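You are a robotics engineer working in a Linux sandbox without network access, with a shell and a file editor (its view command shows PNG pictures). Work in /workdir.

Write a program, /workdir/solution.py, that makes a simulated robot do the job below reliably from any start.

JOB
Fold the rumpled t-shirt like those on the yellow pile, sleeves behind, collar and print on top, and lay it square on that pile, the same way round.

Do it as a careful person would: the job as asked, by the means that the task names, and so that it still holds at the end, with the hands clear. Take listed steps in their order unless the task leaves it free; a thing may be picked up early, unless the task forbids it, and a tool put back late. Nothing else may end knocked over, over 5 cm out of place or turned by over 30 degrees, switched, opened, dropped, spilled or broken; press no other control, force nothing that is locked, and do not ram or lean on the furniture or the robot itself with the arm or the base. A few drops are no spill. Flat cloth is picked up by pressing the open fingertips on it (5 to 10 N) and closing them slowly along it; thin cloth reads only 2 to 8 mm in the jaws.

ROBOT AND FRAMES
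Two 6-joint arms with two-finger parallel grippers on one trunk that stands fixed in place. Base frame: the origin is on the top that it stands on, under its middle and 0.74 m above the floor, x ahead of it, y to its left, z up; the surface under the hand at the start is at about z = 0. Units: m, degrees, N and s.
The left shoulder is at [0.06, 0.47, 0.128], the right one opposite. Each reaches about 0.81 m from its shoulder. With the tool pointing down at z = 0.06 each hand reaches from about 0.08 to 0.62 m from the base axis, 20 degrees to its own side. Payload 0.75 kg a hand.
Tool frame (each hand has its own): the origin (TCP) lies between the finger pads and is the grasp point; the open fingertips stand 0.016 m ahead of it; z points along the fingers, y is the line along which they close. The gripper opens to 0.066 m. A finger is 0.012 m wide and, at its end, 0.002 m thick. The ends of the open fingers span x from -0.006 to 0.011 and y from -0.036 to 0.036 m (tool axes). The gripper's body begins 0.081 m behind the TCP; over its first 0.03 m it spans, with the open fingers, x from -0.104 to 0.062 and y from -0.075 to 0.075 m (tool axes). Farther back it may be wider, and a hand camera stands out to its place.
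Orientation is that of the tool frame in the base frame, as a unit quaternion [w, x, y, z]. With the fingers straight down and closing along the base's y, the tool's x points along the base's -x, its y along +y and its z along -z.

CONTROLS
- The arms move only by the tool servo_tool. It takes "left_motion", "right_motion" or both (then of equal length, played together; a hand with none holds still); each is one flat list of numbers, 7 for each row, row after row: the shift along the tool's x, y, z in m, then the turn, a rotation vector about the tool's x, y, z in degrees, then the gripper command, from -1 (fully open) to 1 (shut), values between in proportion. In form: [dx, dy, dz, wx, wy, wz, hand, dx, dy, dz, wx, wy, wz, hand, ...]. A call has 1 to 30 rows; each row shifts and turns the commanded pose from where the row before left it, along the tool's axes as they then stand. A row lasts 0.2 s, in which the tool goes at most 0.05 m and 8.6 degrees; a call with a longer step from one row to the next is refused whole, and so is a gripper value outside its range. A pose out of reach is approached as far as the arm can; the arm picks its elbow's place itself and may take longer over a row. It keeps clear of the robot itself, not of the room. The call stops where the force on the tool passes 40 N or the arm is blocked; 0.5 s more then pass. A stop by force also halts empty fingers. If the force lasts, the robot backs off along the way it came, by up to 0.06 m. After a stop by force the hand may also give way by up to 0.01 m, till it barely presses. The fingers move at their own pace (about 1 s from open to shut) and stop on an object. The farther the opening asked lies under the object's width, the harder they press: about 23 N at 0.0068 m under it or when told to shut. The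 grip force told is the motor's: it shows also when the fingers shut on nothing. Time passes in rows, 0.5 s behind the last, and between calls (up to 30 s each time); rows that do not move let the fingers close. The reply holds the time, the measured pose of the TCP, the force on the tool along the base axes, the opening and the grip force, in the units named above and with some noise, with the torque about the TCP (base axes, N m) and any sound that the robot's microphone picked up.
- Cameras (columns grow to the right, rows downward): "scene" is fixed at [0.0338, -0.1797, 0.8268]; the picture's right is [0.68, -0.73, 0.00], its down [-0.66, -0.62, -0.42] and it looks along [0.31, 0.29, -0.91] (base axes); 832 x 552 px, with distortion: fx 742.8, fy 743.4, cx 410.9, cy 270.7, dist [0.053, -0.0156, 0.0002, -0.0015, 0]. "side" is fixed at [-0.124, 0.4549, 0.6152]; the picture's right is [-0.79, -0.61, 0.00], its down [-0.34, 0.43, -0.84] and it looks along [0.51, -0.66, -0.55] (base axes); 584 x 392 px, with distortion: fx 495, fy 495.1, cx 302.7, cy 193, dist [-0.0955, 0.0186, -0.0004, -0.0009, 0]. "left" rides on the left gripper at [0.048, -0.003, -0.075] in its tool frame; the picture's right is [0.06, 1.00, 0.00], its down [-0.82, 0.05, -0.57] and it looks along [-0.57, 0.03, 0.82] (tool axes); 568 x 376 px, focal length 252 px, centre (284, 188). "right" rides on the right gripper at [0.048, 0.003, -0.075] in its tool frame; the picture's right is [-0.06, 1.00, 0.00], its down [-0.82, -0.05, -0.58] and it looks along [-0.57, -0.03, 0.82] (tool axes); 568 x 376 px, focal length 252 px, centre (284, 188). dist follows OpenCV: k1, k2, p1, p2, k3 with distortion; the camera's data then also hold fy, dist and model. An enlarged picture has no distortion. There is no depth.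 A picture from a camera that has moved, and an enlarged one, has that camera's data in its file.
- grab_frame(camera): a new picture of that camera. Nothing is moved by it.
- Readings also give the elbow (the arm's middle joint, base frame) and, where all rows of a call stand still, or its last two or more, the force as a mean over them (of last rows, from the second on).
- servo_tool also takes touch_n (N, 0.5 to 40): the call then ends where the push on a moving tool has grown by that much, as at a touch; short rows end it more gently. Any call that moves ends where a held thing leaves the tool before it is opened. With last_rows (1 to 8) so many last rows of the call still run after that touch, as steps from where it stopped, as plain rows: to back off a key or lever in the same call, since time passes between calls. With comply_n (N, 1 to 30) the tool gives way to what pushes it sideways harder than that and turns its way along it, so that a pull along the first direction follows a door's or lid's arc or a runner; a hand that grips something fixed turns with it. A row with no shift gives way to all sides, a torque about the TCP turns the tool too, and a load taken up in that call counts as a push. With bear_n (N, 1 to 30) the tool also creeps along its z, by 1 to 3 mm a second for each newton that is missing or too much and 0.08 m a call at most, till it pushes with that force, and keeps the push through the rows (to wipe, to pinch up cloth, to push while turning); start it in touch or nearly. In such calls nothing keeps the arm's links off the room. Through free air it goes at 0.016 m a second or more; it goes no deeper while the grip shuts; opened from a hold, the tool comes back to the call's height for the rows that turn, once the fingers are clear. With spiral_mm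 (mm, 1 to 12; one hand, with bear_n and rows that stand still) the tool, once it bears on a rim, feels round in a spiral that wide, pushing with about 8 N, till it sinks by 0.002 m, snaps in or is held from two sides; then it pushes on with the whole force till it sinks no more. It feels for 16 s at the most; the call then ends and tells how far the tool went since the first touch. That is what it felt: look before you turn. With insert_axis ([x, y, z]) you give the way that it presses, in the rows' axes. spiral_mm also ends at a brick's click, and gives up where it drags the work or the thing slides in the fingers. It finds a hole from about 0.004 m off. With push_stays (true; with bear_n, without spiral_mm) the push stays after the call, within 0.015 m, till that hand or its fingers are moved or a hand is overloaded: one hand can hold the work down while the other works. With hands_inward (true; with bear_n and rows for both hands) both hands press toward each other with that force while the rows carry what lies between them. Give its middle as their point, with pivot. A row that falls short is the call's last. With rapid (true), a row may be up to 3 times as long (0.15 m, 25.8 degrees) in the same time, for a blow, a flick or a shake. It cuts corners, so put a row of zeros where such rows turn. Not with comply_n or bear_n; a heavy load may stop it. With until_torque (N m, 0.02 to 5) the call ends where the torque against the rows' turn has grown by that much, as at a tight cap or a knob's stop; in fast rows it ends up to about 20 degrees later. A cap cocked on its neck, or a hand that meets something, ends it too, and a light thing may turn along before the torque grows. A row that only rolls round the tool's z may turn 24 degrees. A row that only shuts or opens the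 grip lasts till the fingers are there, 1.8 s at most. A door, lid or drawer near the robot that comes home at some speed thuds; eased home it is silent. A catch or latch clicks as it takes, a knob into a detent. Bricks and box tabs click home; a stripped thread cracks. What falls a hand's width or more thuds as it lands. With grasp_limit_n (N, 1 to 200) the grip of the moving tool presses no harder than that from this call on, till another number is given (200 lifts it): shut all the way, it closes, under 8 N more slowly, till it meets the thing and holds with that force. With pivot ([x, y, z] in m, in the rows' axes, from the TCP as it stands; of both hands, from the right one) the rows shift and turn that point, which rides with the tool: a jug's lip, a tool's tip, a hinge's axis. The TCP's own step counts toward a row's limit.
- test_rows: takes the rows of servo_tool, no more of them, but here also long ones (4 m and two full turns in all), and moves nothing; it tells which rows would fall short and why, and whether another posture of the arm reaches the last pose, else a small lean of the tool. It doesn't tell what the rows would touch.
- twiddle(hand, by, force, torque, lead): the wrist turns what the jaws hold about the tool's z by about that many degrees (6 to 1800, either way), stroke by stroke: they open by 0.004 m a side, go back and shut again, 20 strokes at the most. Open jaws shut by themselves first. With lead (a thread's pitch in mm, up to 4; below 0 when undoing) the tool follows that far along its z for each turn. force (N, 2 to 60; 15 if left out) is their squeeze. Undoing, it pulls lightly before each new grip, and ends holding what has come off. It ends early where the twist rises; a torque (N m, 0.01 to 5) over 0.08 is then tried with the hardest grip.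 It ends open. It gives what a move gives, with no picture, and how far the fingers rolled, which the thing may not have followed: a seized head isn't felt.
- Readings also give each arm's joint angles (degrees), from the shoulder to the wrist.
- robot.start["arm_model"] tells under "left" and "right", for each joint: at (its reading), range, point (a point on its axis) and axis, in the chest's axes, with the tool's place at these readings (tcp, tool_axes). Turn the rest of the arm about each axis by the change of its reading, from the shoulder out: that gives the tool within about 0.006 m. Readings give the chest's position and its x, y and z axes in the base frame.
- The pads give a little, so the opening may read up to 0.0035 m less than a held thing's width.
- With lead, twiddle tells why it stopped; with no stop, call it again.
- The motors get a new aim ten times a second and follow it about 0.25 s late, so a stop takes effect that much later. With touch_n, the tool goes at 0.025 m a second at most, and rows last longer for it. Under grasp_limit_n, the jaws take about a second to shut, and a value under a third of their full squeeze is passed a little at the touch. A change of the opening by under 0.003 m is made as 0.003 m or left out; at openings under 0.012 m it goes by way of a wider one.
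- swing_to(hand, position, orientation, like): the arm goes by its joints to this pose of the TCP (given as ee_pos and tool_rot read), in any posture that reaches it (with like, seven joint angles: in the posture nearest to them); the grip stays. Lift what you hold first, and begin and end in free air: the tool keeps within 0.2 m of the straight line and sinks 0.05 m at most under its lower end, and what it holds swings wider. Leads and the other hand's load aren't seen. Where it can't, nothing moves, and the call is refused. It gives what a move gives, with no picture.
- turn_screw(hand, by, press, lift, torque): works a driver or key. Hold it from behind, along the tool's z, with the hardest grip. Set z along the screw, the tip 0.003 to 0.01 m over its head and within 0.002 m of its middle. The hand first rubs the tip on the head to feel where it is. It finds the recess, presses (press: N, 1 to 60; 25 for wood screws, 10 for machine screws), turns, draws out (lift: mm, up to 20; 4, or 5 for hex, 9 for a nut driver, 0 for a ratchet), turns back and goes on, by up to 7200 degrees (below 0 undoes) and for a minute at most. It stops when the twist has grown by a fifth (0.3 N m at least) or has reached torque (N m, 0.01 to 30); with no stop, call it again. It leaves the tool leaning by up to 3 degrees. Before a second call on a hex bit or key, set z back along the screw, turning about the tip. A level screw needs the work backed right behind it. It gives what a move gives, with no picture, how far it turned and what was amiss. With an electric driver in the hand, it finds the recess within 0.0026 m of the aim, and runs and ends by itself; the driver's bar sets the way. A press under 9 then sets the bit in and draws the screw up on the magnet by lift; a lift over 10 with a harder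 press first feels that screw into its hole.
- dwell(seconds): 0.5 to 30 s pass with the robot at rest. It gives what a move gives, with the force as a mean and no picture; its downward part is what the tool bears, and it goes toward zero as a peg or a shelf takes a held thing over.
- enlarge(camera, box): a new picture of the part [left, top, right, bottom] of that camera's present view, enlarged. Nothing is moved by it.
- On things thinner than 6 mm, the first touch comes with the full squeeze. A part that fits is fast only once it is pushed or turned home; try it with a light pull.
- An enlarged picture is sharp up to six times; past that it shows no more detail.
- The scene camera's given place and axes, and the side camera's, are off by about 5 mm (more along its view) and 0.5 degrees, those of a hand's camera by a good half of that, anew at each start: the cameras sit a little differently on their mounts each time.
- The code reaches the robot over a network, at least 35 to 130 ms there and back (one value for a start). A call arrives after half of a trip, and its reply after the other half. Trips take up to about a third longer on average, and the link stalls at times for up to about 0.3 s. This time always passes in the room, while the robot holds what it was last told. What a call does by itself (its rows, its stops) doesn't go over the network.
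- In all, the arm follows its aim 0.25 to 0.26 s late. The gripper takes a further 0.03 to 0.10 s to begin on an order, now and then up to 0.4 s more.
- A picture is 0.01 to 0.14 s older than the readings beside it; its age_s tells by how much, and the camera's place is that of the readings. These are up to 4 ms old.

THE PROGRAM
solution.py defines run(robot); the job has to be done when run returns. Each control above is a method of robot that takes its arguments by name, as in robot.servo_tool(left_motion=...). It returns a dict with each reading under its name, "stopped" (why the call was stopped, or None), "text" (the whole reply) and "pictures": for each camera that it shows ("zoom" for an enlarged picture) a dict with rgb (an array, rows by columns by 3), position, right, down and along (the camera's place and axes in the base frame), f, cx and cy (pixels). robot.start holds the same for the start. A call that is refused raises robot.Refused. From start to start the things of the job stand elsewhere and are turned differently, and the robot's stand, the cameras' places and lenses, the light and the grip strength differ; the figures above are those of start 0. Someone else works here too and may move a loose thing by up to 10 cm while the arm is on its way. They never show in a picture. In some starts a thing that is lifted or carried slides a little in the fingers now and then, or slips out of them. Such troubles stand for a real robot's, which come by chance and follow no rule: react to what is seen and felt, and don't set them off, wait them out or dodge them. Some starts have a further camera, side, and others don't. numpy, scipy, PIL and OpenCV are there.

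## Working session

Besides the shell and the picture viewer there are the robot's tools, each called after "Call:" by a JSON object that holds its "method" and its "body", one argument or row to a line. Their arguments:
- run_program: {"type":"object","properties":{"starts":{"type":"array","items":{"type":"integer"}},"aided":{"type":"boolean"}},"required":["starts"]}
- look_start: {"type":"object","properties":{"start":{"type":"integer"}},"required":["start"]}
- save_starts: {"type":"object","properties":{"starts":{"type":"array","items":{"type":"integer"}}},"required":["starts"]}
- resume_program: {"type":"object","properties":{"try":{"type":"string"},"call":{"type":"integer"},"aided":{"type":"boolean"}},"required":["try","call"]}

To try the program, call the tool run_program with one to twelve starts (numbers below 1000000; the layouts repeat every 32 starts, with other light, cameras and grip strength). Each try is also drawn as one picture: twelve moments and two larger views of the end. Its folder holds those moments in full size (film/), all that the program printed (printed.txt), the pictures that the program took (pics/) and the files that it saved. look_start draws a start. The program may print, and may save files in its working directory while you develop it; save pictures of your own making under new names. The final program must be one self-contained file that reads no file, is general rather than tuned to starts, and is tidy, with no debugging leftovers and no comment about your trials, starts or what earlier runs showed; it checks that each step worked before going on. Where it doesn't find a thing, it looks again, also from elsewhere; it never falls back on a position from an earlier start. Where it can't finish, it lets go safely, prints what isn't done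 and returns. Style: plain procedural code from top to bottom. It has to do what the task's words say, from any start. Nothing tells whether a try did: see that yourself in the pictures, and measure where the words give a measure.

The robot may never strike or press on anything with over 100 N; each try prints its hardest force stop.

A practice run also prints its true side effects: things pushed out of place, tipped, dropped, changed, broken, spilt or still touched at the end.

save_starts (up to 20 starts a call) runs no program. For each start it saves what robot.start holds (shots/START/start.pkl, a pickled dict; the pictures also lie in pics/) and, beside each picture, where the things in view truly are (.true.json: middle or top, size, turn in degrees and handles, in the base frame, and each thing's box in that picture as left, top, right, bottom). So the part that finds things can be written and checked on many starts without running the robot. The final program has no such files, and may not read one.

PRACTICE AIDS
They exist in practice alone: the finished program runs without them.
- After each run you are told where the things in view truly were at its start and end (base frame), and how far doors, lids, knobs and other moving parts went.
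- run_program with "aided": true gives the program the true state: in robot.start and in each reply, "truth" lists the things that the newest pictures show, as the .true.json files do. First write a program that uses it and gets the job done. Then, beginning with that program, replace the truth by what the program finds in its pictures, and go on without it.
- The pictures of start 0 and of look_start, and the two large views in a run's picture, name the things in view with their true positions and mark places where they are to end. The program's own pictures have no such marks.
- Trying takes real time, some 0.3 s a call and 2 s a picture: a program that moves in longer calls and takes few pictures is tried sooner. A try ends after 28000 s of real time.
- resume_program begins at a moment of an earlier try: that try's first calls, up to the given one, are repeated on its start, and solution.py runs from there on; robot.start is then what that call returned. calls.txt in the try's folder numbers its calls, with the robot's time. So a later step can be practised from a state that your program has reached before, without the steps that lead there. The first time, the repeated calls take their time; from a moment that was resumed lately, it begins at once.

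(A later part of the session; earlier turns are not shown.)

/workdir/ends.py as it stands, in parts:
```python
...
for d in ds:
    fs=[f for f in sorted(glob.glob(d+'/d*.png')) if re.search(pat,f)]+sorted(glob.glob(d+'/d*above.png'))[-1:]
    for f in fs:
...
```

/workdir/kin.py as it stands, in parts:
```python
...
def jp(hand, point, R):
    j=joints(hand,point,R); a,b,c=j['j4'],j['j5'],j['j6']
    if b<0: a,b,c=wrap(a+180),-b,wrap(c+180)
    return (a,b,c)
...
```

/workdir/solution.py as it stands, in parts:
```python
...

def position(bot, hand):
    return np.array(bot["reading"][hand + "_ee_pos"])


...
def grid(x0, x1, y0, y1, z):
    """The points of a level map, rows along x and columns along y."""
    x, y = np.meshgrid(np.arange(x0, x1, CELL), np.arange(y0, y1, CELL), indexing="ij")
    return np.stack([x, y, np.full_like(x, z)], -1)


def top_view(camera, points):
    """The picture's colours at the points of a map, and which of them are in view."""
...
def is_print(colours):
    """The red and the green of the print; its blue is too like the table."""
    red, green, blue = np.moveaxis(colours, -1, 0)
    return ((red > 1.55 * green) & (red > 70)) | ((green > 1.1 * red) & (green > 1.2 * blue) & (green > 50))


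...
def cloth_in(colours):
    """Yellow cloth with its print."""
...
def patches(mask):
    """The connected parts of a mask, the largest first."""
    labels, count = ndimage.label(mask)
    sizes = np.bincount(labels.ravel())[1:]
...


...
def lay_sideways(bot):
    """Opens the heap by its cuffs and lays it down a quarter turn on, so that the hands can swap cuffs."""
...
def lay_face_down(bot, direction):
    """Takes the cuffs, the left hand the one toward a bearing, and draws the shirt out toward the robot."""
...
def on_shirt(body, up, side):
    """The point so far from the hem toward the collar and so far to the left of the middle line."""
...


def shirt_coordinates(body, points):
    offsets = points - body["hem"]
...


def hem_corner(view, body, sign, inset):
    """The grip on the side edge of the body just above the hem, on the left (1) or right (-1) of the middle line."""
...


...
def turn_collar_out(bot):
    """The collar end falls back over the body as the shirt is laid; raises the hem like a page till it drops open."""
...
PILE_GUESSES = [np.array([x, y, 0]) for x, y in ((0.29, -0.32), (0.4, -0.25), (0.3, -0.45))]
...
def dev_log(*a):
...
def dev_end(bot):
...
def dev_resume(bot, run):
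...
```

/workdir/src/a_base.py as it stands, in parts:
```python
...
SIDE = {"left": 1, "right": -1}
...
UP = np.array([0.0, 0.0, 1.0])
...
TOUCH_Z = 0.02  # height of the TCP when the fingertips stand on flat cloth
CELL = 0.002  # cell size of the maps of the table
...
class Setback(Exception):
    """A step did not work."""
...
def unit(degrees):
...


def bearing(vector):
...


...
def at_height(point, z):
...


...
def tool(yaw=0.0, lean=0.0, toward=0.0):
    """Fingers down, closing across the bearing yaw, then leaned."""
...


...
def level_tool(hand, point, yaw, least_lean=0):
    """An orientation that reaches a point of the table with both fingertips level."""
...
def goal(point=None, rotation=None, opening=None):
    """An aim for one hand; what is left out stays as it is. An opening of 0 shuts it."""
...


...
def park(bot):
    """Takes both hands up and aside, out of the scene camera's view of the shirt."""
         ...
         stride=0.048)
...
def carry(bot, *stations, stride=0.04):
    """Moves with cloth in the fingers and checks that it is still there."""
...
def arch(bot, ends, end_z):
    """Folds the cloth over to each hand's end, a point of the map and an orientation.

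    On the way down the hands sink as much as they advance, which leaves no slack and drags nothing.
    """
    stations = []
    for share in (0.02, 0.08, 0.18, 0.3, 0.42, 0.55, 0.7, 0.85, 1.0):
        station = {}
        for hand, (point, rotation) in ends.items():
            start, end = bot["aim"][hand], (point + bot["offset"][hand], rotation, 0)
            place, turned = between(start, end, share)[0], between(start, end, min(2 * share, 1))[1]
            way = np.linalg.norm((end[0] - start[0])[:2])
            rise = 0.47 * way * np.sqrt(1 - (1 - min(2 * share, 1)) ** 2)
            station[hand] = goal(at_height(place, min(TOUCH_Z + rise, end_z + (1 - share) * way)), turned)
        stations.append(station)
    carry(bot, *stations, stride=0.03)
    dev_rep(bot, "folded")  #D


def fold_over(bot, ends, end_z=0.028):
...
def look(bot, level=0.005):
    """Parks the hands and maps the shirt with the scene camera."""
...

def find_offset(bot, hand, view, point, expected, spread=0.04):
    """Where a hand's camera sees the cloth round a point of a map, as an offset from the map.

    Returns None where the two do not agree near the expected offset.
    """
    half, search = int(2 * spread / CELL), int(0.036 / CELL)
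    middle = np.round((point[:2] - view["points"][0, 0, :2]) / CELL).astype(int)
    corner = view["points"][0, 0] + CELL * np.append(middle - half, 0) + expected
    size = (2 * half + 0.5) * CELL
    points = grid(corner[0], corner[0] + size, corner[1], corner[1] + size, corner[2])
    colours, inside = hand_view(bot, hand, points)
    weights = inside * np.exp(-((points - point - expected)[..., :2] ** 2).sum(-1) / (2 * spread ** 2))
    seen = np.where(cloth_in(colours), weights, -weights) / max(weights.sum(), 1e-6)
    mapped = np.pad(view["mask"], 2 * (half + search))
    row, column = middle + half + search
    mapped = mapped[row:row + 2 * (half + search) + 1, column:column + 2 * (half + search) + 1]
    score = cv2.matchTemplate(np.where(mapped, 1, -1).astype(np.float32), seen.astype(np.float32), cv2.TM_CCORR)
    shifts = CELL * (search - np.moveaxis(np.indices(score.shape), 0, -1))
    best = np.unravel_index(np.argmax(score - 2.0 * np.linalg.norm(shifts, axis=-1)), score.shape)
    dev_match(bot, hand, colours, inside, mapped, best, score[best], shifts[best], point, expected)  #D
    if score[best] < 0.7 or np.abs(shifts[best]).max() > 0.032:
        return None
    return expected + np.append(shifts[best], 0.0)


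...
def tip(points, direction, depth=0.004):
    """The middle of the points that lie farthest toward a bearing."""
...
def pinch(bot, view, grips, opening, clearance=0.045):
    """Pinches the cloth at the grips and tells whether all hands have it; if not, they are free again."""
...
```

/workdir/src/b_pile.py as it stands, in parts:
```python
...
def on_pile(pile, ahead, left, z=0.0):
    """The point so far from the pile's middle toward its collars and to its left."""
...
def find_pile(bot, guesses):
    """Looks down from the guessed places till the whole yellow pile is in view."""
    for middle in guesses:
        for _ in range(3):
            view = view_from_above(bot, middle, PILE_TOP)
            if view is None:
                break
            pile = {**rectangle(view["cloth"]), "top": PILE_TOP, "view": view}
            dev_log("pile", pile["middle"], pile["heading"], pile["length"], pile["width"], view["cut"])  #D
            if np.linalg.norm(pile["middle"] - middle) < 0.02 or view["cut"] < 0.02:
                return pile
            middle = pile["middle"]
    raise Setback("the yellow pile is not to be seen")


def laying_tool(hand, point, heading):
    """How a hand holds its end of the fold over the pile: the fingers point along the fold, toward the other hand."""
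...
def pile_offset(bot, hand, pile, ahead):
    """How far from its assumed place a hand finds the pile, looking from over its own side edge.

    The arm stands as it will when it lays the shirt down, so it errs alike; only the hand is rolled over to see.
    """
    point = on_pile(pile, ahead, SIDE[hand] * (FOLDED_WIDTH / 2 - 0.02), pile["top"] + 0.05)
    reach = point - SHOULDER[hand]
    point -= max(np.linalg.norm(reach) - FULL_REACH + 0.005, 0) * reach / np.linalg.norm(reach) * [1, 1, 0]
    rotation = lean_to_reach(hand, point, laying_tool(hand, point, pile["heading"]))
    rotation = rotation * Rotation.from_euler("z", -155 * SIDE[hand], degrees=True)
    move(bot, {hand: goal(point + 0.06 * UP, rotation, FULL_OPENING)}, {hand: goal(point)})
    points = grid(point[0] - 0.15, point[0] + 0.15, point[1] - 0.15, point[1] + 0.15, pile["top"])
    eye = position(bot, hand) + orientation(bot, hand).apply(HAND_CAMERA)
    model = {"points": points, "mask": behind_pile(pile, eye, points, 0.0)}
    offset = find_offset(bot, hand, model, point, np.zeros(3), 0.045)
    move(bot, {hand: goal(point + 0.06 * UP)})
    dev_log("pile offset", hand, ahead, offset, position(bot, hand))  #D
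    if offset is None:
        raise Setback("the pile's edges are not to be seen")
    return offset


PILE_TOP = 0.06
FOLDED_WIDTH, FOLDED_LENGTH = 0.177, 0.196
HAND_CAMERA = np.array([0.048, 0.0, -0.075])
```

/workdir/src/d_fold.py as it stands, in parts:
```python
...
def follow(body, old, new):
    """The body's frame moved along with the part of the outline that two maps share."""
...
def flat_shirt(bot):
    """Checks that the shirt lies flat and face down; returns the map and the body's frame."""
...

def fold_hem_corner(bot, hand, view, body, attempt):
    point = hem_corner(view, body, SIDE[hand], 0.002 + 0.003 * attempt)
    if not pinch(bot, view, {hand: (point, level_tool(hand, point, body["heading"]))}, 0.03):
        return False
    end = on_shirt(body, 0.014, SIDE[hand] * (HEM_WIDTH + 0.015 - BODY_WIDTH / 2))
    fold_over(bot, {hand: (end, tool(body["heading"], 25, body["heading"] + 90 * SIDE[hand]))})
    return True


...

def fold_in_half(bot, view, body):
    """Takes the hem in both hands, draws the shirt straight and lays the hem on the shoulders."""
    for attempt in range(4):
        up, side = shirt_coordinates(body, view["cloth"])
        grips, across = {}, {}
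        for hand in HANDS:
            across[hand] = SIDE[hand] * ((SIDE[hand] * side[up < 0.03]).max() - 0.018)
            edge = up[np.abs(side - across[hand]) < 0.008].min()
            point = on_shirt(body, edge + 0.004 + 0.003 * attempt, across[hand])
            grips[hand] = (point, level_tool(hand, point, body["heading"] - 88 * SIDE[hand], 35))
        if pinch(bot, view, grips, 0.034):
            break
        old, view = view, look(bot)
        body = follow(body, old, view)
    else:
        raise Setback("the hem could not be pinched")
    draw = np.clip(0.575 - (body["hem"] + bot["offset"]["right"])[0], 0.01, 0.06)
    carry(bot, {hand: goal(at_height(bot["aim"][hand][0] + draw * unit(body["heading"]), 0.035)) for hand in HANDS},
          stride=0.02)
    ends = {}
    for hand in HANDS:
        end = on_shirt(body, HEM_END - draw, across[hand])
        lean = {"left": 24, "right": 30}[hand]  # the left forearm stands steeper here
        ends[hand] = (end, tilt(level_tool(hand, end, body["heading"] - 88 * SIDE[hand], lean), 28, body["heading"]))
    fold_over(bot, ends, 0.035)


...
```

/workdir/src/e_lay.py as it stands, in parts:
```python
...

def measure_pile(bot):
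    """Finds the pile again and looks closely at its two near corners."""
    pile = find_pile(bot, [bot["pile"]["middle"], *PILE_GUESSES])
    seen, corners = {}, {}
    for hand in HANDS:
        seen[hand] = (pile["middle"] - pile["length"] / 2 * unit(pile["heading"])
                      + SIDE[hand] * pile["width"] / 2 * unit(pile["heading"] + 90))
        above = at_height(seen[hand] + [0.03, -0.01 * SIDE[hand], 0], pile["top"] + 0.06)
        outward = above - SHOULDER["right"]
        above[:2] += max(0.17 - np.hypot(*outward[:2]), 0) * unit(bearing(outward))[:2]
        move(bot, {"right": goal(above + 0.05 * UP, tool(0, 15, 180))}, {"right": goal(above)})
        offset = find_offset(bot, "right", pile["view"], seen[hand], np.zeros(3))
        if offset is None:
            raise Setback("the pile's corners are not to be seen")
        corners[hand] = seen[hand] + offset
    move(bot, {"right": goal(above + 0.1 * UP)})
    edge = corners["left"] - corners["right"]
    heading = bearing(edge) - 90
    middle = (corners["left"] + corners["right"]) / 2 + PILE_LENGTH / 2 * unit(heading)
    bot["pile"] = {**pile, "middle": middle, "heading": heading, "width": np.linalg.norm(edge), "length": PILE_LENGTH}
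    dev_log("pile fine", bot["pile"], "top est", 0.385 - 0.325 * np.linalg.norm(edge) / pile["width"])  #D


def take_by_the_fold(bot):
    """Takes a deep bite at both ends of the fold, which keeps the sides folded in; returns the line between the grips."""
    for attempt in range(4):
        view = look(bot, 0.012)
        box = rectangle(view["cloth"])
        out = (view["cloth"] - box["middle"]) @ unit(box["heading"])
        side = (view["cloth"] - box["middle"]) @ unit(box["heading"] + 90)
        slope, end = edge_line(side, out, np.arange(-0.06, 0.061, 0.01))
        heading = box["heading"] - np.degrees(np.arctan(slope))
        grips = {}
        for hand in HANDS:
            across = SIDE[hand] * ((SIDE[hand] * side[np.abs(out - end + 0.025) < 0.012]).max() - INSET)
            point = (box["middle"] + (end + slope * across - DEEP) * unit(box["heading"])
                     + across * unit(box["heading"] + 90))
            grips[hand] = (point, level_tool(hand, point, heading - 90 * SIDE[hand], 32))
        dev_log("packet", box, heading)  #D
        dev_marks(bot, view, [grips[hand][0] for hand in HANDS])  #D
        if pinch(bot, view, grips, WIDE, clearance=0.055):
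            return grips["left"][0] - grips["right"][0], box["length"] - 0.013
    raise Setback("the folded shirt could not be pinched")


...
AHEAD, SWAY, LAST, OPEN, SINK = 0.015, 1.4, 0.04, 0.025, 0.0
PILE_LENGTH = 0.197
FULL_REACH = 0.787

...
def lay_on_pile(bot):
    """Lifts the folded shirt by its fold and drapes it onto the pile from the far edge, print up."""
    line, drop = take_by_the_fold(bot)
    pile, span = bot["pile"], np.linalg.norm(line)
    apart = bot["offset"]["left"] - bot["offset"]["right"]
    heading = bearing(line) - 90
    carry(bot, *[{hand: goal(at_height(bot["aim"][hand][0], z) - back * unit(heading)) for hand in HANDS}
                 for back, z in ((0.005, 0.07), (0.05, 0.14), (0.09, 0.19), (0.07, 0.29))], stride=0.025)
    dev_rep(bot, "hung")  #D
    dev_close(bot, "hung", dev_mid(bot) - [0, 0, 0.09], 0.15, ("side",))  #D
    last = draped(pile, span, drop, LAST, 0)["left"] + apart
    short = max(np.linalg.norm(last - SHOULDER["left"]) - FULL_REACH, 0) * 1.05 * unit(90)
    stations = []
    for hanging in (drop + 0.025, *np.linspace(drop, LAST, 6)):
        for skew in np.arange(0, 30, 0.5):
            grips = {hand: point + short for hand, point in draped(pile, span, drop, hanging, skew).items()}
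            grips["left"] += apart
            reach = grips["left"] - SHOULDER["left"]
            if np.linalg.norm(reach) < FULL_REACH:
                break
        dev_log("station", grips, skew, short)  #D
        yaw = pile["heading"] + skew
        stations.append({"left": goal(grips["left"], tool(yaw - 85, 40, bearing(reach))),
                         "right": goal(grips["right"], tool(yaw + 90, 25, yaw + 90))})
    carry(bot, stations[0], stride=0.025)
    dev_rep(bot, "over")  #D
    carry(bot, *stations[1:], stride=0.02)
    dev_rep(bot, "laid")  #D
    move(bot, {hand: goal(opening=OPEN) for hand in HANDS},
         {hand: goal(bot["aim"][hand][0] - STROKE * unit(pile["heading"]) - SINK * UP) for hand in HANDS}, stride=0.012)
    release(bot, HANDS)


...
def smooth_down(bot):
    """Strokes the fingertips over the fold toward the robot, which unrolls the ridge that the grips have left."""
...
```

Call:
{"method": "run_program", "body": {
  "starts": [4,6,7,13,22,30,2,1],
  "aided": true
}}

```text
start 4: the program ran to its end; ended at 28 s after 21 calls; force stops 0; side effects: none; picture: runs/066_start4/film.png
truly, at the start (base frame, m): yellow t-shirt middle [0.261, 0.073, 0.023], its own corners (two of the hem, then the upper outer ends) [[0.343, 0.111, 0.002], [0.262, 0.153, 0.015], [0.187, 0.146, 0.011], [0.317, -0.019, 0.001]], the middle of its top edge [0.149, 0.082, 0.015], 24% lying open; folded white t-shirt middle [0.323, 0.507, 0.071], turned -91.0 degrees; folded white t-shirt middle [0.324, 0.504, 0.05], turned -90.0 degrees; folded white t-shirt middle [0.322, 0.499, 0.03], turned -89.0 degrees; folded white t-shirt middle [0.328, 0.505, 0.01], turned -91.0 degrees; folded yellow t-shirt middle [0.303, -0.315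, 0.051], turned -90.0 degrees; folded yellow t-shirt middle [0.303, -0.321, 0.03], turned -89.0 degrees; folded yellow t-shirt middle [0.308, -0.316, 0.01], turned -91.0 degrees
truly, at the end (base frame, m): yellow t-shirt middle [0.261, 0.073, 0.023], its own corners (two of the hem, then the upper outer ends) [[0.343, 0.111, 0.002], [0.262, 0.153, 0.015], [0.187, 0.146, 0.011], [0.317, -0.019, 0.001]], the middle of its top edge [0.149, 0.082, 0.015], 24% lying open; folded white t-shirt middle [0.323, 0.507, 0.071], turned -91.0 degrees; folded white t-shirt middle [0.324, 0.504, 0.05], turned -90.0 degrees; folded yellow t-shirt middle [0.303, -0.315, 0.051], turned -90.0 degrees; folded white t-shirt middle [0.322, 0.499, 0.03], turned -89.0 degrees; folded yellow t-shirt middle [0.303, -0.321, 0.03], turned -89.0 degrees; folded white t-shirt middle [0.328, 0.505, 0.01], turned -91.0 degrees; folded yellow t-shirt middle [0.308, -0.316, 0.01], turned -91.0 degrees; caddy cross wall middle [0.455, -0.713, 0.037], turned 0.0 degrees; marker plate middle [0.335, -0.74, 0.008], turned -90.0 degrees; caddy cross wall middle [0.455, -0.751, 0.037], turned 0.0 degrees; cross wall holder middle [0.455, -0.77, 0.008], turned -90.0 degrees

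start 6: the program ran to its end; ended at 28 s after 23 calls; force stops 0; side effects: none; picture: runs/066_start6/film.png
truly, at the start (base frame, m): yellow t-shirt middle [0.313, 0.099, 0.023], its own corners (two of the hem, then the upper outer ends) [[0.398, 0.133, 0.002], [0.319, 0.18, 0.015], [0.244, 0.177, 0.011], [0.364, 0.005, 0.001]], the middle of its top edge [0.202, 0.115, 0.015], 24% lying open; folded white t-shirt middle [0.323, 0.457, 0.071], turned -91.0 degrees; folded white t-shirt middle [0.324, 0.454, 0.05], turned -90.0 degrees; folded yellow t-shirt middle [0.303, -0.365, 0.051], turned -90.0 degrees; folded white t-shirt middle [0.322, 0.449, 0.03], turned -89.0 degrees; folded yellow t-shirt middle [0.303, -0.371, 0.03], turned -89.0 degrees; folded yellow t-shirt middle [0.308, -0.366, 0.01], turned -91.0 degrees; folded white t-shirt middle [0.328, 0.455, 0.01], turned -91.0 degrees
truly, at the end (base frame, m): yellow t-shirt middle [0.313, 0.099, 0.023], its own corners (two of the hem, then the upper outer ends) [[0.398, 0.133, 0.002], [0.319, 0.18, 0.015], [0.244, 0.177, 0.011], [0.364, 0.005, 0.001]], the middle of its top edge [0.202, 0.115, 0.015], 24% lying open; folded white t-shirt middle [0.323, 0.457, 0.071], turned -91.0 degrees; folded white t-shirt middle [0.324, 0.454, 0.05], turned -90.0 degrees; folded yellow t-shirt middle [0.303, -0.365, 0.051], turned -90.0 degrees; folded white t-shirt middle [0.322, 0.449, 0.03], turned -89.0 degrees; folded yellow t-shirt middle [0.303, -0.371, 0.03], turned -89.0 degrees; folded white t-shirt middle [0.328, 0.455, 0.01], turned -91.0 degrees; folded yellow t-shirt middle [0.308, -0.366, 0.01], turned -91.0 degrees; caddy cross wall middle [0.455, -0.763, 0.037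], turned 0.0 degrees; marker plate middle [0.335, -0.79, 0.008], turned -90.0 degrees

start 7: the program ran to its end; ended at 26 s after 23 calls; force stops 0; side effects: none; picture: runs/066_start7/film.png
truly, at the start (base frame, m): yellow t-shirt middle [0.313, 0.035, 0.023], its own corners (two of the hem, then the upper outer ends) [[0.403, 0.046, 0.002], [0.339, 0.111, 0.015], [0.266, 0.128, 0.011], [0.338, -0.07, 0.001]], the middle of its top edge [0.21, 0.079, 0.015], 24% lying open; folded white t-shirt middle [0.273, 0.507, 0.071], turned -91.0 degrees; folded yellow t-shirt middle [0.253, -0.315, 0.051], turned -90.0 degrees; folded white t-shirt middle [0.274, 0.504, 0.05], turned -90.0 degrees; folded yellow t-shirt middle [0.253, -0.321, 0.03], turned -89.0 degrees; folded white t-shirt middle [0.272, 0.499, 0.03], turned -89.0 degrees; folded yellow t-shirt middle [0.258, -0.316, 0.01], turned -91.0 degrees; caddy cross wall middle [0.405, -0.713, 0.037], turned 0.0 degrees; folded white t-shirt middle [0.278, 0.505, 0.01], turned -91.0 degrees; caddy cross wall middle [0.405, -0.751, 0.037], turned 0.0 degrees; marker plate middle [0.285, -0.74, 0.008], turned -90.0 degrees; cross wall holder middle [0.405, -0.77, 0.008], turned -90.0 degrees; pink memo block middle [0.195, -0.78, 0.039], turned -90.0 degrees
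truly, at the end (base frame, m): yellow t-shirt middle [0.313, 0.035, 0.023], its own corners (two of the hem, then the upper outer ends) [[0.403, 0.046, 0.002], [0.339, 0.111, 0.015], [0.266, 0.128, 0.011], [0.338, -0.07, 0.001]], the middle of its top edge [0.21, 0.079, 0.015], 24% lying open; folded white t-shirt middle [0.273, 0.507, 0.071], turned -91.0 degrees; folded white t-shirt middle [0.274, 0.504, 0.05], turned -90.0 degrees; folded white t-shirt middle [0.272, 0.499, 0.03], turned -89.0 degrees; folded yellow t-shirt middle [0.253, -0.315, 0.051], turned -90.0 degrees; folded white t-shirt middle [0.278, 0.505, 0.01], turned -91.0 degrees; folded yellow t-shirt middle [0.253, -0.321, 0.03], turned -89.0 degrees; folded yellow t-shirt middle [0.258, -0.316, 0.01], turned -91.0 degrees; caddy cross wall middle [0.405, -0.713, 0.037], turned 0.0 degrees; caddy cross wall middle [0.405, -0.751, 0.037], turned 0.0 degrees; marker plate middle [0.285, -0.74, 0.008], turned -90.0 degrees; cross wall holder middle [0.405, -0.77, 0.008], turned -90.0 degrees; pink memo block middle [0.195, -0.78, 0.039], turned -90.0 degrees

start 13: the program ran to its end; ended at 27 s after 23 calls; force stops 0; side effects: none; picture: runs/066_start13/film.png
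truly, at the start (base frame, m): yellow t-shirt middle [0.321, 0.117, 0.023], its own corners (two of the hem, then the upper outer ends) [[0.394, 0.172, 0.002], [0.306, 0.197, 0.015], [0.234, 0.175, 0.011], [0.394, 0.039, 0.001]], the middle of its top edge [0.209, 0.105, 0.015], 24% lying open; folded white t-shirt middle [0.323, 0.507, 0.071], turned -91.0 degrees; folded white t-shirt middle [0.323, 0.504, 0.05], turned -90.0 degrees; folded white t-shirt middle [0.322, 0.499, 0.03], turned -89.0 degrees; folded yellow t-shirt middle [0.303, -0.315, 0.051], turned -90.0 degrees; folded white t-shirt middle [0.327, 0.506, 0.01], turned -91.0 degrees; folded yellow t-shirt middle [0.303, -0.321, 0.03], turned -89.0 degrees; folded yellow t-shirt middle [0.308, -0.315, 0.01], turned -91.0 degrees
truly, at the end (base frame, m): yellow t-shirt middle [0.321, 0.117, 0.023], its own corners (two of the hem, then the upper outer ends) [[0.394, 0.172, 0.002], [0.306, 0.197, 0.015], [0.234, 0.175, 0.011], [0.394, 0.039, 0.001]], the middle of its top edge [0.209, 0.105, 0.015], 24% lying open; folded white t-shirt middle [0.323, 0.507, 0.071], turned -91.0 degrees; folded white t-shirt middle [0.323, 0.504, 0.05], turned -90.0 degrees; folded yellow t-shirt middle [0.303, -0.315, 0.051], turned -90.0 degrees; folded white t-shirt middle [0.322, 0.499, 0.03], turned -89.0 degrees; folded yellow t-shirt middle [0.303, -0.321, 0.03], turned -89.0 degrees; folded white t-shirt middle [0.327, 0.506, 0.01], turned -91.0 degrees; folded yellow t-shirt middle [0.308, -0.315, 0.01], turned -91.0 degrees; caddy cross wall middle [0.455, -0.713, 0.037], turned 0.0 degrees; marker plate middle [0.335, -0.74, 0.008], turned -90.0 degrees; caddy cross wall middle [0.455, -0.751, 0.037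], turned 0.0 degrees

start 22: the program ran to its end; ended at 28 s after 23 calls; force stops 0; side effects: none; picture: runs/066_start22/film.png
truly, at the start (base frame, m): yellow t-shirt middle [0.291, 0.158, 0.023], its own corners (two of the hem, then the upper outer ends) [[0.364, 0.212, 0.002], [0.276, 0.238, 0.015], [0.204, 0.217, 0.011], [0.364, 0.079, 0.001]], the middle of its top edge [0.179, 0.146, 0.015], 24% lying open; caddy cross wall middle [0.405, -0.663, 0.037], turned 0.0 degrees; caddy cross wall middle [0.405, -0.701, 0.037], turned 0.0 degrees; folded yellow t-shirt middle [0.253, -0.265, 0.051], turned -90.0 degrees; folded yellow t-shirt middle [0.253, -0.271, 0.03], turned -89.0 degrees; folded yellow t-shirt middle [0.258, -0.266, 0.01], turned -91.0 degrees; marker plate middle [0.285, -0.69, 0.008], turned -90.0 degrees; cross wall holder middle [0.405, -0.72, 0.008], turned -90.0 degrees; folded white t-shirt middle [0.273, 0.557, 0.071], turned -91.0 degrees; folded white t-shirt middle [0.274, 0.554, 0.05], turned -90.0 degrees; folded white t-shirt middle [0.272, 0.549, 0.03], turned -89.0 degrees; folded white t-shirt middle [0.278, 0.555, 0.01], turned -91.0 degrees
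truly, at the end (base frame, m): yellow t-shirt middle [0.291, 0.158, 0.023], its own corners (two of the hem, then the upper outer ends) [[0.364, 0.212, 0.002], [0.276, 0.238, 0.015], [0.204, 0.217, 0.011], [0.364, 0.079, 0.001]], the middle of its top edge [0.179, 0.146, 0.015], 24% lying open; folded white t-shirt middle [0.273, 0.557, 0.071], turned -91.0 degrees; folded white t-shirt middle [0.274, 0.554, 0.05], turned -90.0 degrees; folded white t-shirt middle [0.272, 0.549, 0.03], turned -89.0 degrees; folded yellow t-shirt middle [0.253, -0.265, 0.051], turned -90.0 degrees; folded white t-shirt middle [0.278, 0.555, 0.01], turned -91.0 degrees; folded yellow t-shirt middle [0.253, -0.271, 0.03], turned -89.0 degrees; folded yellow t-shirt middle [0.258, -0.266, 0.01], turned -91.0 degrees; caddy cross wall middle [0.405, -0.663, 0.037], turned 0.0 degrees; caddy cross wall middle [0.405, -0.701, 0.037], turned 0.0 degrees; marker plate middle [0.285, -0.69, 0.008], turned -90.0 degrees; cross wall holder middle [0.405, -0.72, 0.008], turned -90.0 degrees

start 30: the program ran to its end; ended at 28 s after 21 calls; force stops 0; side effects: none; picture: runs/066_start30/film.png
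truly, at the start (base frame, m): yellow t-shirt middle [0.333, 0.052, 0.023], its own corners (two of the hem, then the upper outer ends) [[0.423, 0.056, 0.002], [0.365, 0.126, 0.015], [0.293, 0.149, 0.011], [0.349, -0.054, 0.001]], the middle of its top edge [0.233, 0.104, 0.015], 24% lying open; folded yellow t-shirt middle [0.303, -0.315, 0.051], turned -90.0 degrees; folded yellow t-shirt middle [0.303, -0.321, 0.03], turned -89.0 degrees; folded white t-shirt middle [0.323, 0.507, 0.071], turned -91.0 degrees; folded yellow t-shirt middle [0.308, -0.316, 0.01], turned -91.0 degrees; folded white t-shirt middle [0.324, 0.504, 0.05], turned -90.0 degrees; folded white t-shirt middle [0.322, 0.499, 0.03], turned -89.0 degrees; folded white t-shirt middle [0.328, 0.505, 0.01], turned -91.0 degrees
truly, at the end (base frame, m): yellow t-shirt middle [0.333, 0.052, 0.023], its own corners (two of the hem, then the upper outer ends) [[0.423, 0.056, 0.002], [0.365, 0.126, 0.015], [0.293, 0.149, 0.011], [0.349, -0.054, 0.001]], the middle of its top edge [0.233, 0.104, 0.015], 24% lying open; folded white t-shirt middle [0.323, 0.507, 0.071], turned -91.0 degrees; folded white t-shirt middle [0.324, 0.504, 0.05], turned -90.0 degrees; folded yellow t-shirt middle [0.303, -0.315, 0.051], turned -90.0 degrees; folded white t-shirt middle [0.322, 0.499, 0.03], turned -89.0 degrees; folded yellow t-shirt middle [0.303, -0.321, 0.03], turned -89.0 degrees; folded white t-shirt middle [0.328, 0.505, 0.01], turned -91.0 degrees; folded yellow t-shirt middle [0.308, -0.316, 0.01], turned -91.0 degrees; caddy cross wall middle [0.455, -0.713, 0.037], turned 0.0 degrees; marker plate middle [0.335, -0.74, 0.008], turned -90.0 degrees; caddy cross wall middle [0.455, -0.751, 0.037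], turned 0.0 degrees; pink memo block middle [0.245, -0.78, 0.039], turned -90.0 degrees; cross wall holder middle [0.455, -0.77, 0.008], turned -90.0 degrees

start 2: the program ran to its end; ended at 28 s after 23 calls; force stops 0; side effects: none; picture: runs/066_start2/film.png
truly, at the start (base frame, m): yellow t-shirt middle [0.337, 0.16, 0.023], its own corners (two of the hem, then the upper outer ends) [[0.423, 0.192, 0.002], [0.345, 0.24, 0.015], [0.27, 0.24, 0.011], [0.386, 0.064, 0.001]], the middle of its top edge [0.226, 0.179, 0.015], 24% lying open; folded white t-shirt middle [0.323, 0.557, 0.071], turned -91.0 degrees; caddy cross wall middle [0.455, -0.663, 0.037], turned 0.0 degrees; folded white t-shirt middle [0.324, 0.554, 0.05], turned -90.0 degrees; folded yellow t-shirt middle [0.303, -0.265, 0.051], turned -90.0 degrees; folded white t-shirt middle [0.322, 0.549, 0.03], turned -89.0 degrees; folded yellow t-shirt middle [0.303, -0.271, 0.03], turned -89.0 degrees; caddy cross wall middle [0.455, -0.701, 0.037], turned 0.0 degrees; folded yellow t-shirt middle [0.308, -0.266, 0.01], turned -91.0 degrees; marker plate middle [0.335, -0.69, 0.008], turned -90.0 degrees; folded white t-shirt middle [0.328, 0.555, 0.01], turned -91.0 degrees; cross wall holder middle [0.455, -0.72, 0.008], turned -90.0 degrees; pink memo block middle [0.245, -0.73, 0.039], turned -90.0 degrees
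truly, at the end (base frame, m): yellow t-shirt middle [0.337, 0.16, 0.023], its own corners (two of the hem, then the upper outer ends) [[0.423, 0.192, 0.002], [0.345, 0.24, 0.015], [0.27, 0.24, 0.011], [0.386, 0.064, 0.001]], the middle of its top edge [0.226, 0.179, 0.015], 24% lying open; folded white t-shirt middle [0.323, 0.557, 0.071], turned -91.0 degrees; folded white t-shirt middle [0.324, 0.554, 0.05], turned -90.0 degrees; folded white t-shirt middle [0.322, 0.549, 0.03], turned -89.0 degrees; folded yellow t-shirt middle [0.303, -0.265, 0.051], turned -90.0 degrees; folded yellow t-shirt middle [0.303, -0.271, 0.03], turned -89.0 degrees; folded white t-shirt middle [0.328, 0.555, 0.01], turned -91.0 degrees; folded yellow t-shirt middle [0.308, -0.266, 0.01], turned -91.0 degrees; caddy cross wall middle [0.455, -0.663, 0.037], turned 0.0 degrees; marker plate middle [0.335, -0.69, 0.008], turned -90.0 degrees; caddy cross wall middle [0.455, -0.701, 0.037], turned 0.0 degrees; pink memo block middle [0.245, -0.73, 0.039], turned -90.0 degrees; cross wall holder middle [0.455, -0.72, 0.008], turned -90.0 degrees

start 1: the program ran to its end; ended at 27 s after 21 calls; force stops 0; side effects: none; picture: runs/066_start1/film.png
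truly, at the start (base frame, m): yellow t-shirt middle [0.313, 0.096, 0.023], its own corners (two of the hem, then the upper outer ends) [[0.404, 0.09, 0.002], [0.353, 0.166, 0.015], [0.285, 0.197, 0.011], [0.318, -0.011, 0.001]], the middle of its top edge [0.22, 0.159, 0.015], 24% lying open; folded yellow t-shirt middle [0.303, -0.315, 0.051], turned -90.0 degrees; folded yellow t-shirt middle [0.303, -0.321, 0.03], turned -89.0 degrees; folded white t-shirt middle [0.323, 0.507, 0.071], turned -91.0 degrees; folded yellow t-shirt middle [0.308, -0.316, 0.01], turned -91.0 degrees; folded white t-shirt middle [0.324, 0.504, 0.05], turned -90.0 degrees; folded white t-shirt middle [0.322, 0.499, 0.03], turned -89.0 degrees; folded white t-shirt middle [0.328, 0.505, 0.01], turned -91.0 degrees
truly, at the end (base frame, m): yellow t-shirt middle [0.313, 0.096, 0.023], its own corners (two of the hem, then the upper outer ends) [[0.404, 0.09, 0.002], [0.353, 0.166, 0.015], [0.285, 0.197, 0.011], [0.318, -0.011, 0.001]], the middle of its top edge [0.22, 0.159, 0.015], 24% lying open; folded white t-shirt middle [0.323, 0.507, 0.071], turned -91.0 degrees; folded white t-shirt middle [0.324, 0.504, 0.05], turned -90.0 degrees; folded yellow t-shirt middle [0.303, -0.315, 0.051], turned -90.0 degrees; folded white t-shirt middle [0.322, 0.499, 0.03], turned -89.0 degrees; folded yellow t-shirt middle [0.303, -0.321, 0.03], turned -89.0 degrees; folded white t-shirt middle [0.328, 0.505, 0.01], turned -91.0 degrees; folded yellow t-shirt middle [0.308, -0.316, 0.01], turned -91.0 degrees; caddy cross wall middle [0.455, -0.713, 0.037], turned 0.0 degrees; marker plate middle [0.335, -0.74, 0.008], turned -90.0 degrees; caddy cross wall middle [0.455, -0.751, 0.037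], turned 0.0 degrees; pink memo block middle [0.245, -0.78, 0.039], turned -90.0 degrees; cross wall holder middle [0.455, -0.77, 0.008], turned -90.0 degrees
```

```bash
cd /workdir && ./multi.py last 'match|above' 112; python3 - <<'EOF'
import glob,re,numpy as np
T={4:(.303,-.315),6:(.303,-.365),7:(.253,-.315),13:(.303,-.315),22:(.253,-.265),30:(.303,-.315),2:(.303,-.265),1:(.303,-.315)}
for s,t in T.items():
    L=open(f'runs/066_start{s}/log.txt').read()
    p=np.array(eval(re.findall(r' pile (\[.*?\])',L)[-1]))[:2]
    o=re.findall(r'pile offset (\w+) (\S+) (\[.*?\]|None)',L)
    sc=re.findall(r'score (\S+)',L)
    print(s,'coarse',np.round(1000*(p-t)),[(h[0],np.round(1000*(p+np.array(eval(v))[:2]-t)).tolist() if v!='None' else None) for h,a,v in o],[x[:4] for x in sc], L.count('STOP'))
EOF
```

```text
4 coarse [  4. -11.] [('r', [-12.0, -3.0]), ('r', [2.0, -5.0]), ('l', [-6.0, -3.0]), ('l', [4.0, -7.0])] ['0.96', '0.96', '0.93', '0.98'] 0
6 coarse [5. 6.] [('r', [-5.0, 0.0]), ('r', [5.0, -2.0]), ('l', [-23.0, -16.0]), ('l', [-17.0, -14.0])] ['0.94', '0.96', '0.96', '0.98'] 0
7 coarse [-19.  26.] [('r', [-9.0, 10.0]), ('r', [-3.0, 16.0]), ('l', [-21.0, -4.0]), ('l', None)] ['0.94', '0.98', '0.93', '0.97'] 0
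13 coarse [  8. -39.] [('r', None), ('r', [-8.0, -15.0]), ('l', [-6.0, -17.0]), ('l', [0.0, -21.0])] ['0.96', '0.93', '0.94', '0.99'] 0
22 coarse [  5. -15.] [('r', [-11.0, -3.0]), ('r', [5.0, -5.0]), ('l', [-7.0, -11.0]), ('l', [-1.0, -5.0])] ['0.95', '0.93', '0.91', '0.97'] 0
30 coarse [-17. -12.] [('r', [-13.0, 2.0]), ('r', [-3.0, 2.0]), ('l', [-3.0, -8.0]), ('l', [1.0, -12.0])] ['0.96', '0.95', '0.95', '0.95'] 0
2 coarse [-10.   3.] [('r', [-12.0, 3.0]), ('r', [-2.0, 7.0]), ('l', [-10.0, 3.0]), ('l', [-2.0, -1.0])] ['0.96', '0.93', '0.93', '0.97'] 0
1 coarse [ 5. -1.] [('r', [-11.0, -3.0]), ('r', [-1.0, -1.0]), ('l', [-11.0, -15.0]), ('l', [-3.0, -11.0])] ['0.95', '0.97', '0.93', '0.91'] 0
```

View /workdir/v/a.png

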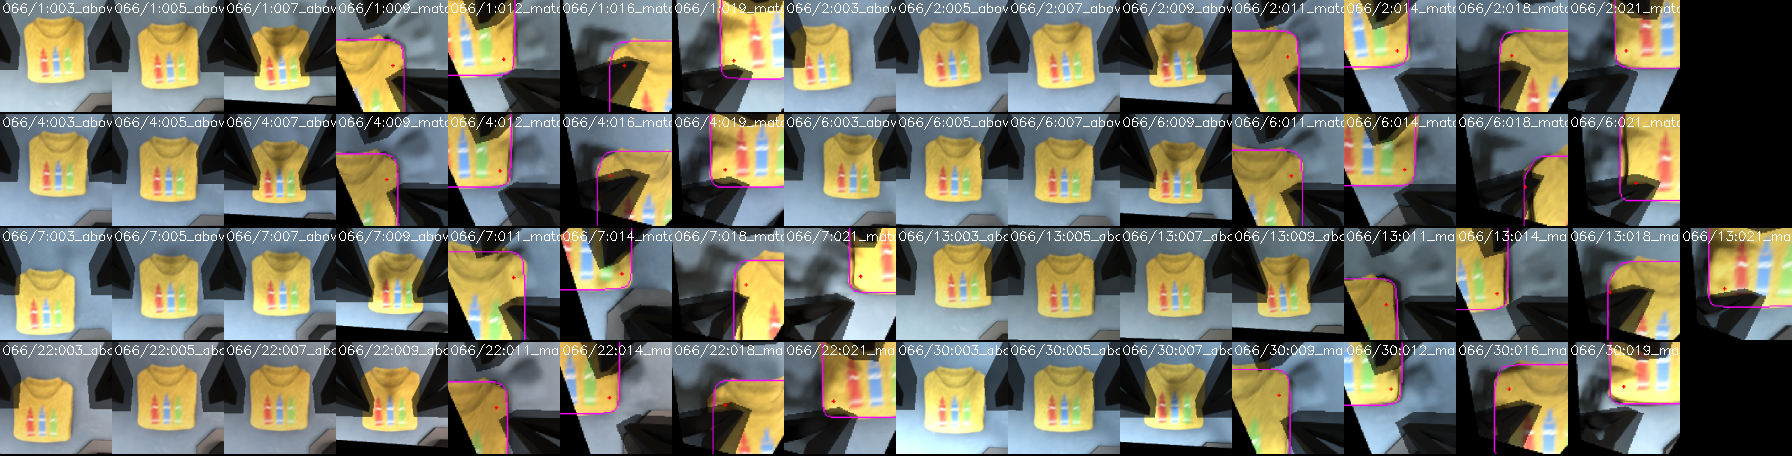

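```bash
cd /workdir && cat > ht.py <<'EOF'
import glob,json,cv2,numpy as np
from solution import *
for s in (4,6,7,13,22,30,2,1):
    d=f'runs/066_start{s}'
    n=len(glob.glob(d+'/d*above.png'))
    fs=sorted(glob.glob(d+'/pics/*_right.png'))[1:][n-2:n]
    out=[]
    for f in fs:
        c=json.load(open(f[:-3]+'json')); c['rgb']=cv2.imread(f)[...,::-1]
        e=c['position']; P=grid(e[0]-.15,e[0]+.2,e[1]-.15,e[1]+.15,0.06)
        col,ins=top_view(c,P); m=patches(cloth_in(col)&ins)[0]
        r,g,b=np.moveaxis(col,-1,0)
        red=m&is_print(col)&(r>g); gr=m&is_print(col)&(r<g)
        k=lambda m:(lambda l:l==np.argmax(np.bincount(l.ravel())[1:])+1)(ndimage.label(ndimage.binary_dilation(m,iterations=3))[0])&m
        red,gr=k(red),k(gr)
        out.append((e[2],abs(P[red].mean(0)[1]-P[gr].mean(0)[1])))
    (h1,w1),(h2,w2)=out
    a,b=w1/(h1-.06),w2/(h2-.06)
    print(s,np.round(out,4).tolist(),round((a*h1-b*h2)/(a-b),4))
EOF
python3 ht.py
```

```text
4 [[0.4148, 0.0665], [0.2609, 0.0653]] 0.0513
6 [[0.4125, 0.0669], [0.2648, 0.0655]] 0.0493
7 [[0.4116, 0.068], [0.2595, 0.0665]] 0.0496
13 [[0.4148, 0.0656], [0.2631, 0.0641]] 0.0484
22 [[0.4162, 0.0679], [0.2601, 0.0675]] 0.0575
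30 [[0.4146, 0.0699], [0.2641, 0.0718]] 0.072
2 [[0.414, 0.0686], [0.2592, 0.069]] 0.0627
1 [[0.4161, 0.0682], [0.2611, 0.0679]] 0.058
```

```bash
cd /workdir && cp -r src src_v7 && python3 - <<'EOF'
p='/workdir/src/a_base.py'; s=open(p).read()
s=s.replace('''            rise = 0.47 * way * np.sqrt(1 - (1 - min(2 * share, 1)) ** 2)
            station[hand] = goal(at_height(place, min(TOUCH_Z + rise, end_z + (1 - share) * way)), turned)
''','''            rising = max(start[0][2], TOUCH_Z + 0.47 * way * np.sqrt(1 - (1 - min(2 * share, 1)) ** 2))
            station[hand] = goal(at_height(place, min(rising, end_z + (1 - share) * way)), turned)
''')
s=s.replace('''def find_offset(bot, hand, view, point, expected, spread=0.04):''','''def find_offset(bot, hand, view, point, expected, spread=0.04, limit=0.032):''')
s=s.replace("int(0.036 / CELL)","int(limit / CELL) + 2").replace("np.abs(shifts[best]).max() > 0.032","np.abs(shifts[best]).max() > limit")
open(p,'w').write(s)

p='/workdir/src/b_pile.py'; s=open(p).read()
s=s.replace("offset = find_offset(bot, hand, model, point, np.zeros(3), 0.045)","offset = find_offset(bot, hand, model, point, np.zeros(3), 0.045, 0.056)")
s=s.replace('''PILE_TOP = 0.06
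''','''def measure_pile(bot):
    """Finds the pile again, closely. Returns how far the left hand's readings put it from the right one's."""
    park(bot)
    pile = {**find_pile(bot, [bot["pile"]["middle"], *PILE_GUESSES]), "heading": 0.0}
    pile["middle"] = pile["middle"] + pile_offset(bot, "right", pile, -0.07)
    near_edge = on_pile(pile, -0.07, 0)
    aside = pile_offset(bot, "right", pile, 0.05)[1]
    pile["heading"] = np.degrees(np.arctan(aside / 0.15))
    pile["middle"] = near_edge + 0.07 * unit(pile["heading"])
    bot["pile"] = pile
    park(bot)
    apart = pile_offset(bot, "left", pile, -0.07)
    dev_log("pile fine", pile["middle"], pile["heading"], apart)  #D
    return apart


PILE_TOP = 0.06
''')
open(p,'w').write(s)

p='/workdir/src/e_lay.py'; s=open(p).read()
i=s.index('def measure_pile'); j=s.index('def take_by_the_fold')
s=s[:i]+s[j:]
s=s.replace('''    line, drop = take_by_the_fold(bot)
''','''    apart = measure_pile(bot)
    line, drop = take_by_the_fold(bot)
''').replace('''    apart = bot["offset"]["left"] - bot["offset"]["right"]
''','').replace('pile["length"]','FOLDED_LENGTH').replace("PILE_LENGTH = 0.197\n","")
s=s.replace('''        yaw = pile["heading"] + skew
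        stations.append({"left": goal(grips["left"], tool(yaw - 85, 40, bearing(reach))),
                         "right": goal(grips["right"], tool(yaw + 90, 25, yaw + 90))})
''','''        stations.append({hand: goal(point, laying_tool(hand, point, pile["heading"] + skew))
                         for hand, point in grips.items()})
''')
open(p,'w').write(s)

p='/workdir/src/d_fold.py'; s=open(p).read()
i=s.index('def fold_hem_corner'); j=s.index('def fold_in_half')
s=s[:i]+'''def fold_side(bot, hand, view, body, place):
    """Folds the side next to a hand in over the back: that hand takes the hem's corner, the other one the cuff.

    The shirt is first drawn to a place. Tells whether the hands got hold of it.
    """
    sign, other = SIDE[hand], OTHER[hand]
    outward = body["heading"] + 90 * sign
    corner = hem_corner(view, body, sign, 0.004)
    cuff = tip(view["cloth"], outward, 0.012) - 0.01 * unit(outward)
    grips = {hand: (corner, level_tool(hand, corner, body["heading"])),
             other: (cuff, level_tool(other, cuff, outward + 180 + 10 * sign, 20))}
    if not pinch(bot, view, grips, 0.032):
        return False
    lifts, draws, ends = {}, {}, {}
    for taker, z, slack in ((hand, 0.045, 0.008), (other, 0.095, 0.025)):
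        up, side = shirt_coordinates(body, grips[taker][0])
        lifts[taker], draws[taker] = (goal(at_height(on_shirt(frame, up, side - sign * slack) + bot["offset"][taker], z))
                                      for frame in (body, place))
        ends[taker] = on_shirt(place, up, sign * STRIP - side)
    dev_log("side", hand, body, place, [shirt_coordinates(body, grips[h][0]) for h in (hand, other)])  #D
    carry(bot, lifts, draws, stride=0.025)
    fold_over(bot, {hand: (ends[hand], tool(place["heading"], 25, place["heading"] + 90 * sign)),
                    other: (ends[other], grips[other][1])}, 0.03)
    return True


STRIP = 0.18
OTHER = {"left": "right", "right": "left"}


def fold_sides(bot, view, body):
    """Folds the right side in, with the shirt drawn over to where the right hand reaches the left cuff; then the left."""
    for hand in ("right", "left"):
        for attempt in range(4):
            place = {"hem": np.array([0.535, -0.02, 0.0]) - bot["offset"]["right"], "heading": 0.0} if hand == "right" else body
            done = fold_side(bot, hand, view, body, place)
            old, view = view, look(bot)
            body = follow(body, old, view)
            dev_log("body now", body)  #D
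            if done:
                break
        else:
            raise Setback("a side could not be pinched")
    up, side = shirt_coordinates(body, view["cloth"])  #D
    dev_log("strip", *[[side[np.abs(up - u) < 0.005].max(), side[np.abs(up - u) < 0.005].min()] for u in (0.02, 0.1, 0.2, 0.3)], up.min(), up.max())  #D
    return view, body


'''+s[j:]
open(p,'w').write(s)
EOF
cat > src/exp9.txt <<'EOF'

def work(bot):
    bot["pile"] = find_pile(bot, PILE_GUESSES)
    lay_sideways(bot)
    lay_face_down(bot, 0)
    turn_collar_out(bot)
    view, body = flat_shirt(bot)
    view, body = fold_sides(bot, view, body)
    fold_in_half(bot, view, body)
    lay_on_pile(bot)
    smooth_down(bot)
    dev_end(bot)
EOF
cat > src/exp14.txt <<'EOF'

def work(bot):
    dev_resume(bot, "065")
    view, body = flat_shirt(bot)
    view, body = fold_sides(bot, view, body)
EOF
./mk.sh exp14.txt; for s in 6 13 22 7; do grep -m1 flat runs/065_start$s/log.txt | cut -c1-150; done; python3 - <<'EOF'
from solution import *
from kin import jp
for hand,p,yaw in (('left',[.23,-.15,0],80),('left',[.2,-.2,0],80),('right',[.24,.2,0],-80),('right',[.26,.215,0],-80),('left',[.25,-.1,0],70)):
    R=level_tool(hand,np.array(p),yaw,20); print(hand,p,np.round(R.apply(UP),2),np.round(R.apply([1,0,0]),2),jp(hand,at_height(p,.03),R))
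EOF
```

```text
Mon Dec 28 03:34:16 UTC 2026
#50 flat {hem=[0.5483, 0.0323, 0.0] heading=-2.3719 width=0.2843 length=0.3867} -0.2266 0.2281
#51 flat {hem=[0.546, 0.032, 0.0] heading=0.0000 width=0.2920 length=0.3840} -0.2240 0.2180
#47 flat {hem=[0.5403, 0.057, 0.0] heading=-8.1696 width=0.2914 length=0.3904} -0.2290 0.2256
#46 flat {hem=[0.538, 0.0502, 0.0] heading=-11.3099 width=0.2859 length=0.3801} -0.2297 0.2140
left [0.23, -0.15, 0] [-0.08 -0.43 -0.9 ] [-0.16 -0.89  0.44] (-15, 55, 144)
left [0.2, -0.2, 0] [-0.11 -0.62 -0.78] [-0.13 -0.77  0.63] (-25, 41, 139)
right [0.24, 0.2, 0] [ 0.06  0.64 -0.77] [0.07 0.76 0.64] (14, 35, -159)Traceback (most recent call last):
  File "<stdin>", line 4, in <module>
  File "/workdir/solution.py", line 123, in level_tool
    raise Setback(f"the cloth lies out of the {hand} hand's reach")
solution.Setback: the cloth lies out of the right hand's reach
```

```bash
cd /workdir && python3 - <<'EOF'
p='/workdir/src/d_fold.py'; s=open(p).read()
s=s.replace('''            place = {"hem": np.array([0.535, -0.02, 0.0]) - bot["offset"]["right"], "heading": 0.0} if hand == "right" else body
''','''            y = -0.035 if hand == "right" else max(-0.02, bot["pile"]["middle"][1] + 0.305)
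            place = {"hem": np.array([0.535, y, 0.0]) - bot["offset"]["right"], "heading": 0.0}
''')
open(p,'w').write(s)
EOF
./mk.sh exp14.txt
```

```text
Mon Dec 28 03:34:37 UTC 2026
```

Call:
{"method": "resume_program", "body": {
  "try": "065_start13",
  "call": 51,
  "aided": true
}}

```text
start 13: the program ran to its end; ended at 95 s after 17 calls; force stops 0; side effects: none; picture: runs/067_start13/film.png
truly, at the start (base frame, m): yellow t-shirt middle [0.321, 0.117, 0.023], its own corners (two of the hem, then the upper outer ends) [[0.394, 0.172, 0.002], [0.306, 0.197, 0.015], [0.234, 0.175, 0.011], [0.394, 0.039, 0.001]], the middle of its top edge [0.209, 0.105, 0.015], 24% lying open; folded white t-shirt middle [0.323, 0.507, 0.071], turned -91.0 degrees; folded white t-shirt middle [0.323, 0.504, 0.05], turned -90.0 degrees; folded white t-shirt middle [0.322, 0.499, 0.03], turned -89.0 degrees; folded yellow t-shirt middle [0.303, -0.315, 0.051], turned -90.0 degrees; folded white t-shirt middle [0.327, 0.506, 0.01], turned -91.0 degrees; folded yellow t-shirt middle [0.303, -0.321, 0.03], turned -89.0 degrees; folded yellow t-shirt middle [0.308, -0.315, 0.01], turned -91.0 degrees
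truly, at the end (base frame, m): yellow t-shirt middle [0.348, 0.015, 0.005], its own corners (two of the hem, then the upper outer ends) [[0.556, 0.113, 0.004], [0.532, -0.073, 0.019], [0.259, 0.003, 0.04], [0.274, 0.205, 0.007]], the middle of its top edge [0.174, 0.004, 0.002], 72% lying open; folded white t-shirt middle [0.323, 0.507, 0.071], turned -91.0 degrees; folded white t-shirt middle [0.323, 0.504, 0.05], turned -90.0 degrees; folded yellow t-shirt middle [0.303, -0.315, 0.051], turned -90.0 degrees; folded white t-shirt middle [0.322, 0.499, 0.03], turned -89.0 degrees; folded yellow t-shirt middle [0.303, -0.321, 0.03], turned -89.0 degrees; folded white t-shirt middle [0.327, 0.506, 0.01], turned -91.0 degrees; folded yellow t-shirt middle [0.308, -0.315, 0.01], turned -91.0 degrees; caddy cross wall middle [0.455, -0.713, 0.037], turned 0.0 degrees; marker plate middle [0.335, -0.74, 0.008], turned -90.0 degrees; caddy cross wall middle [0.455, -0.751, 0.037], turned 0.0 degrees
Setback("the cloth lies out of the right hand's reach") fold_sides
```

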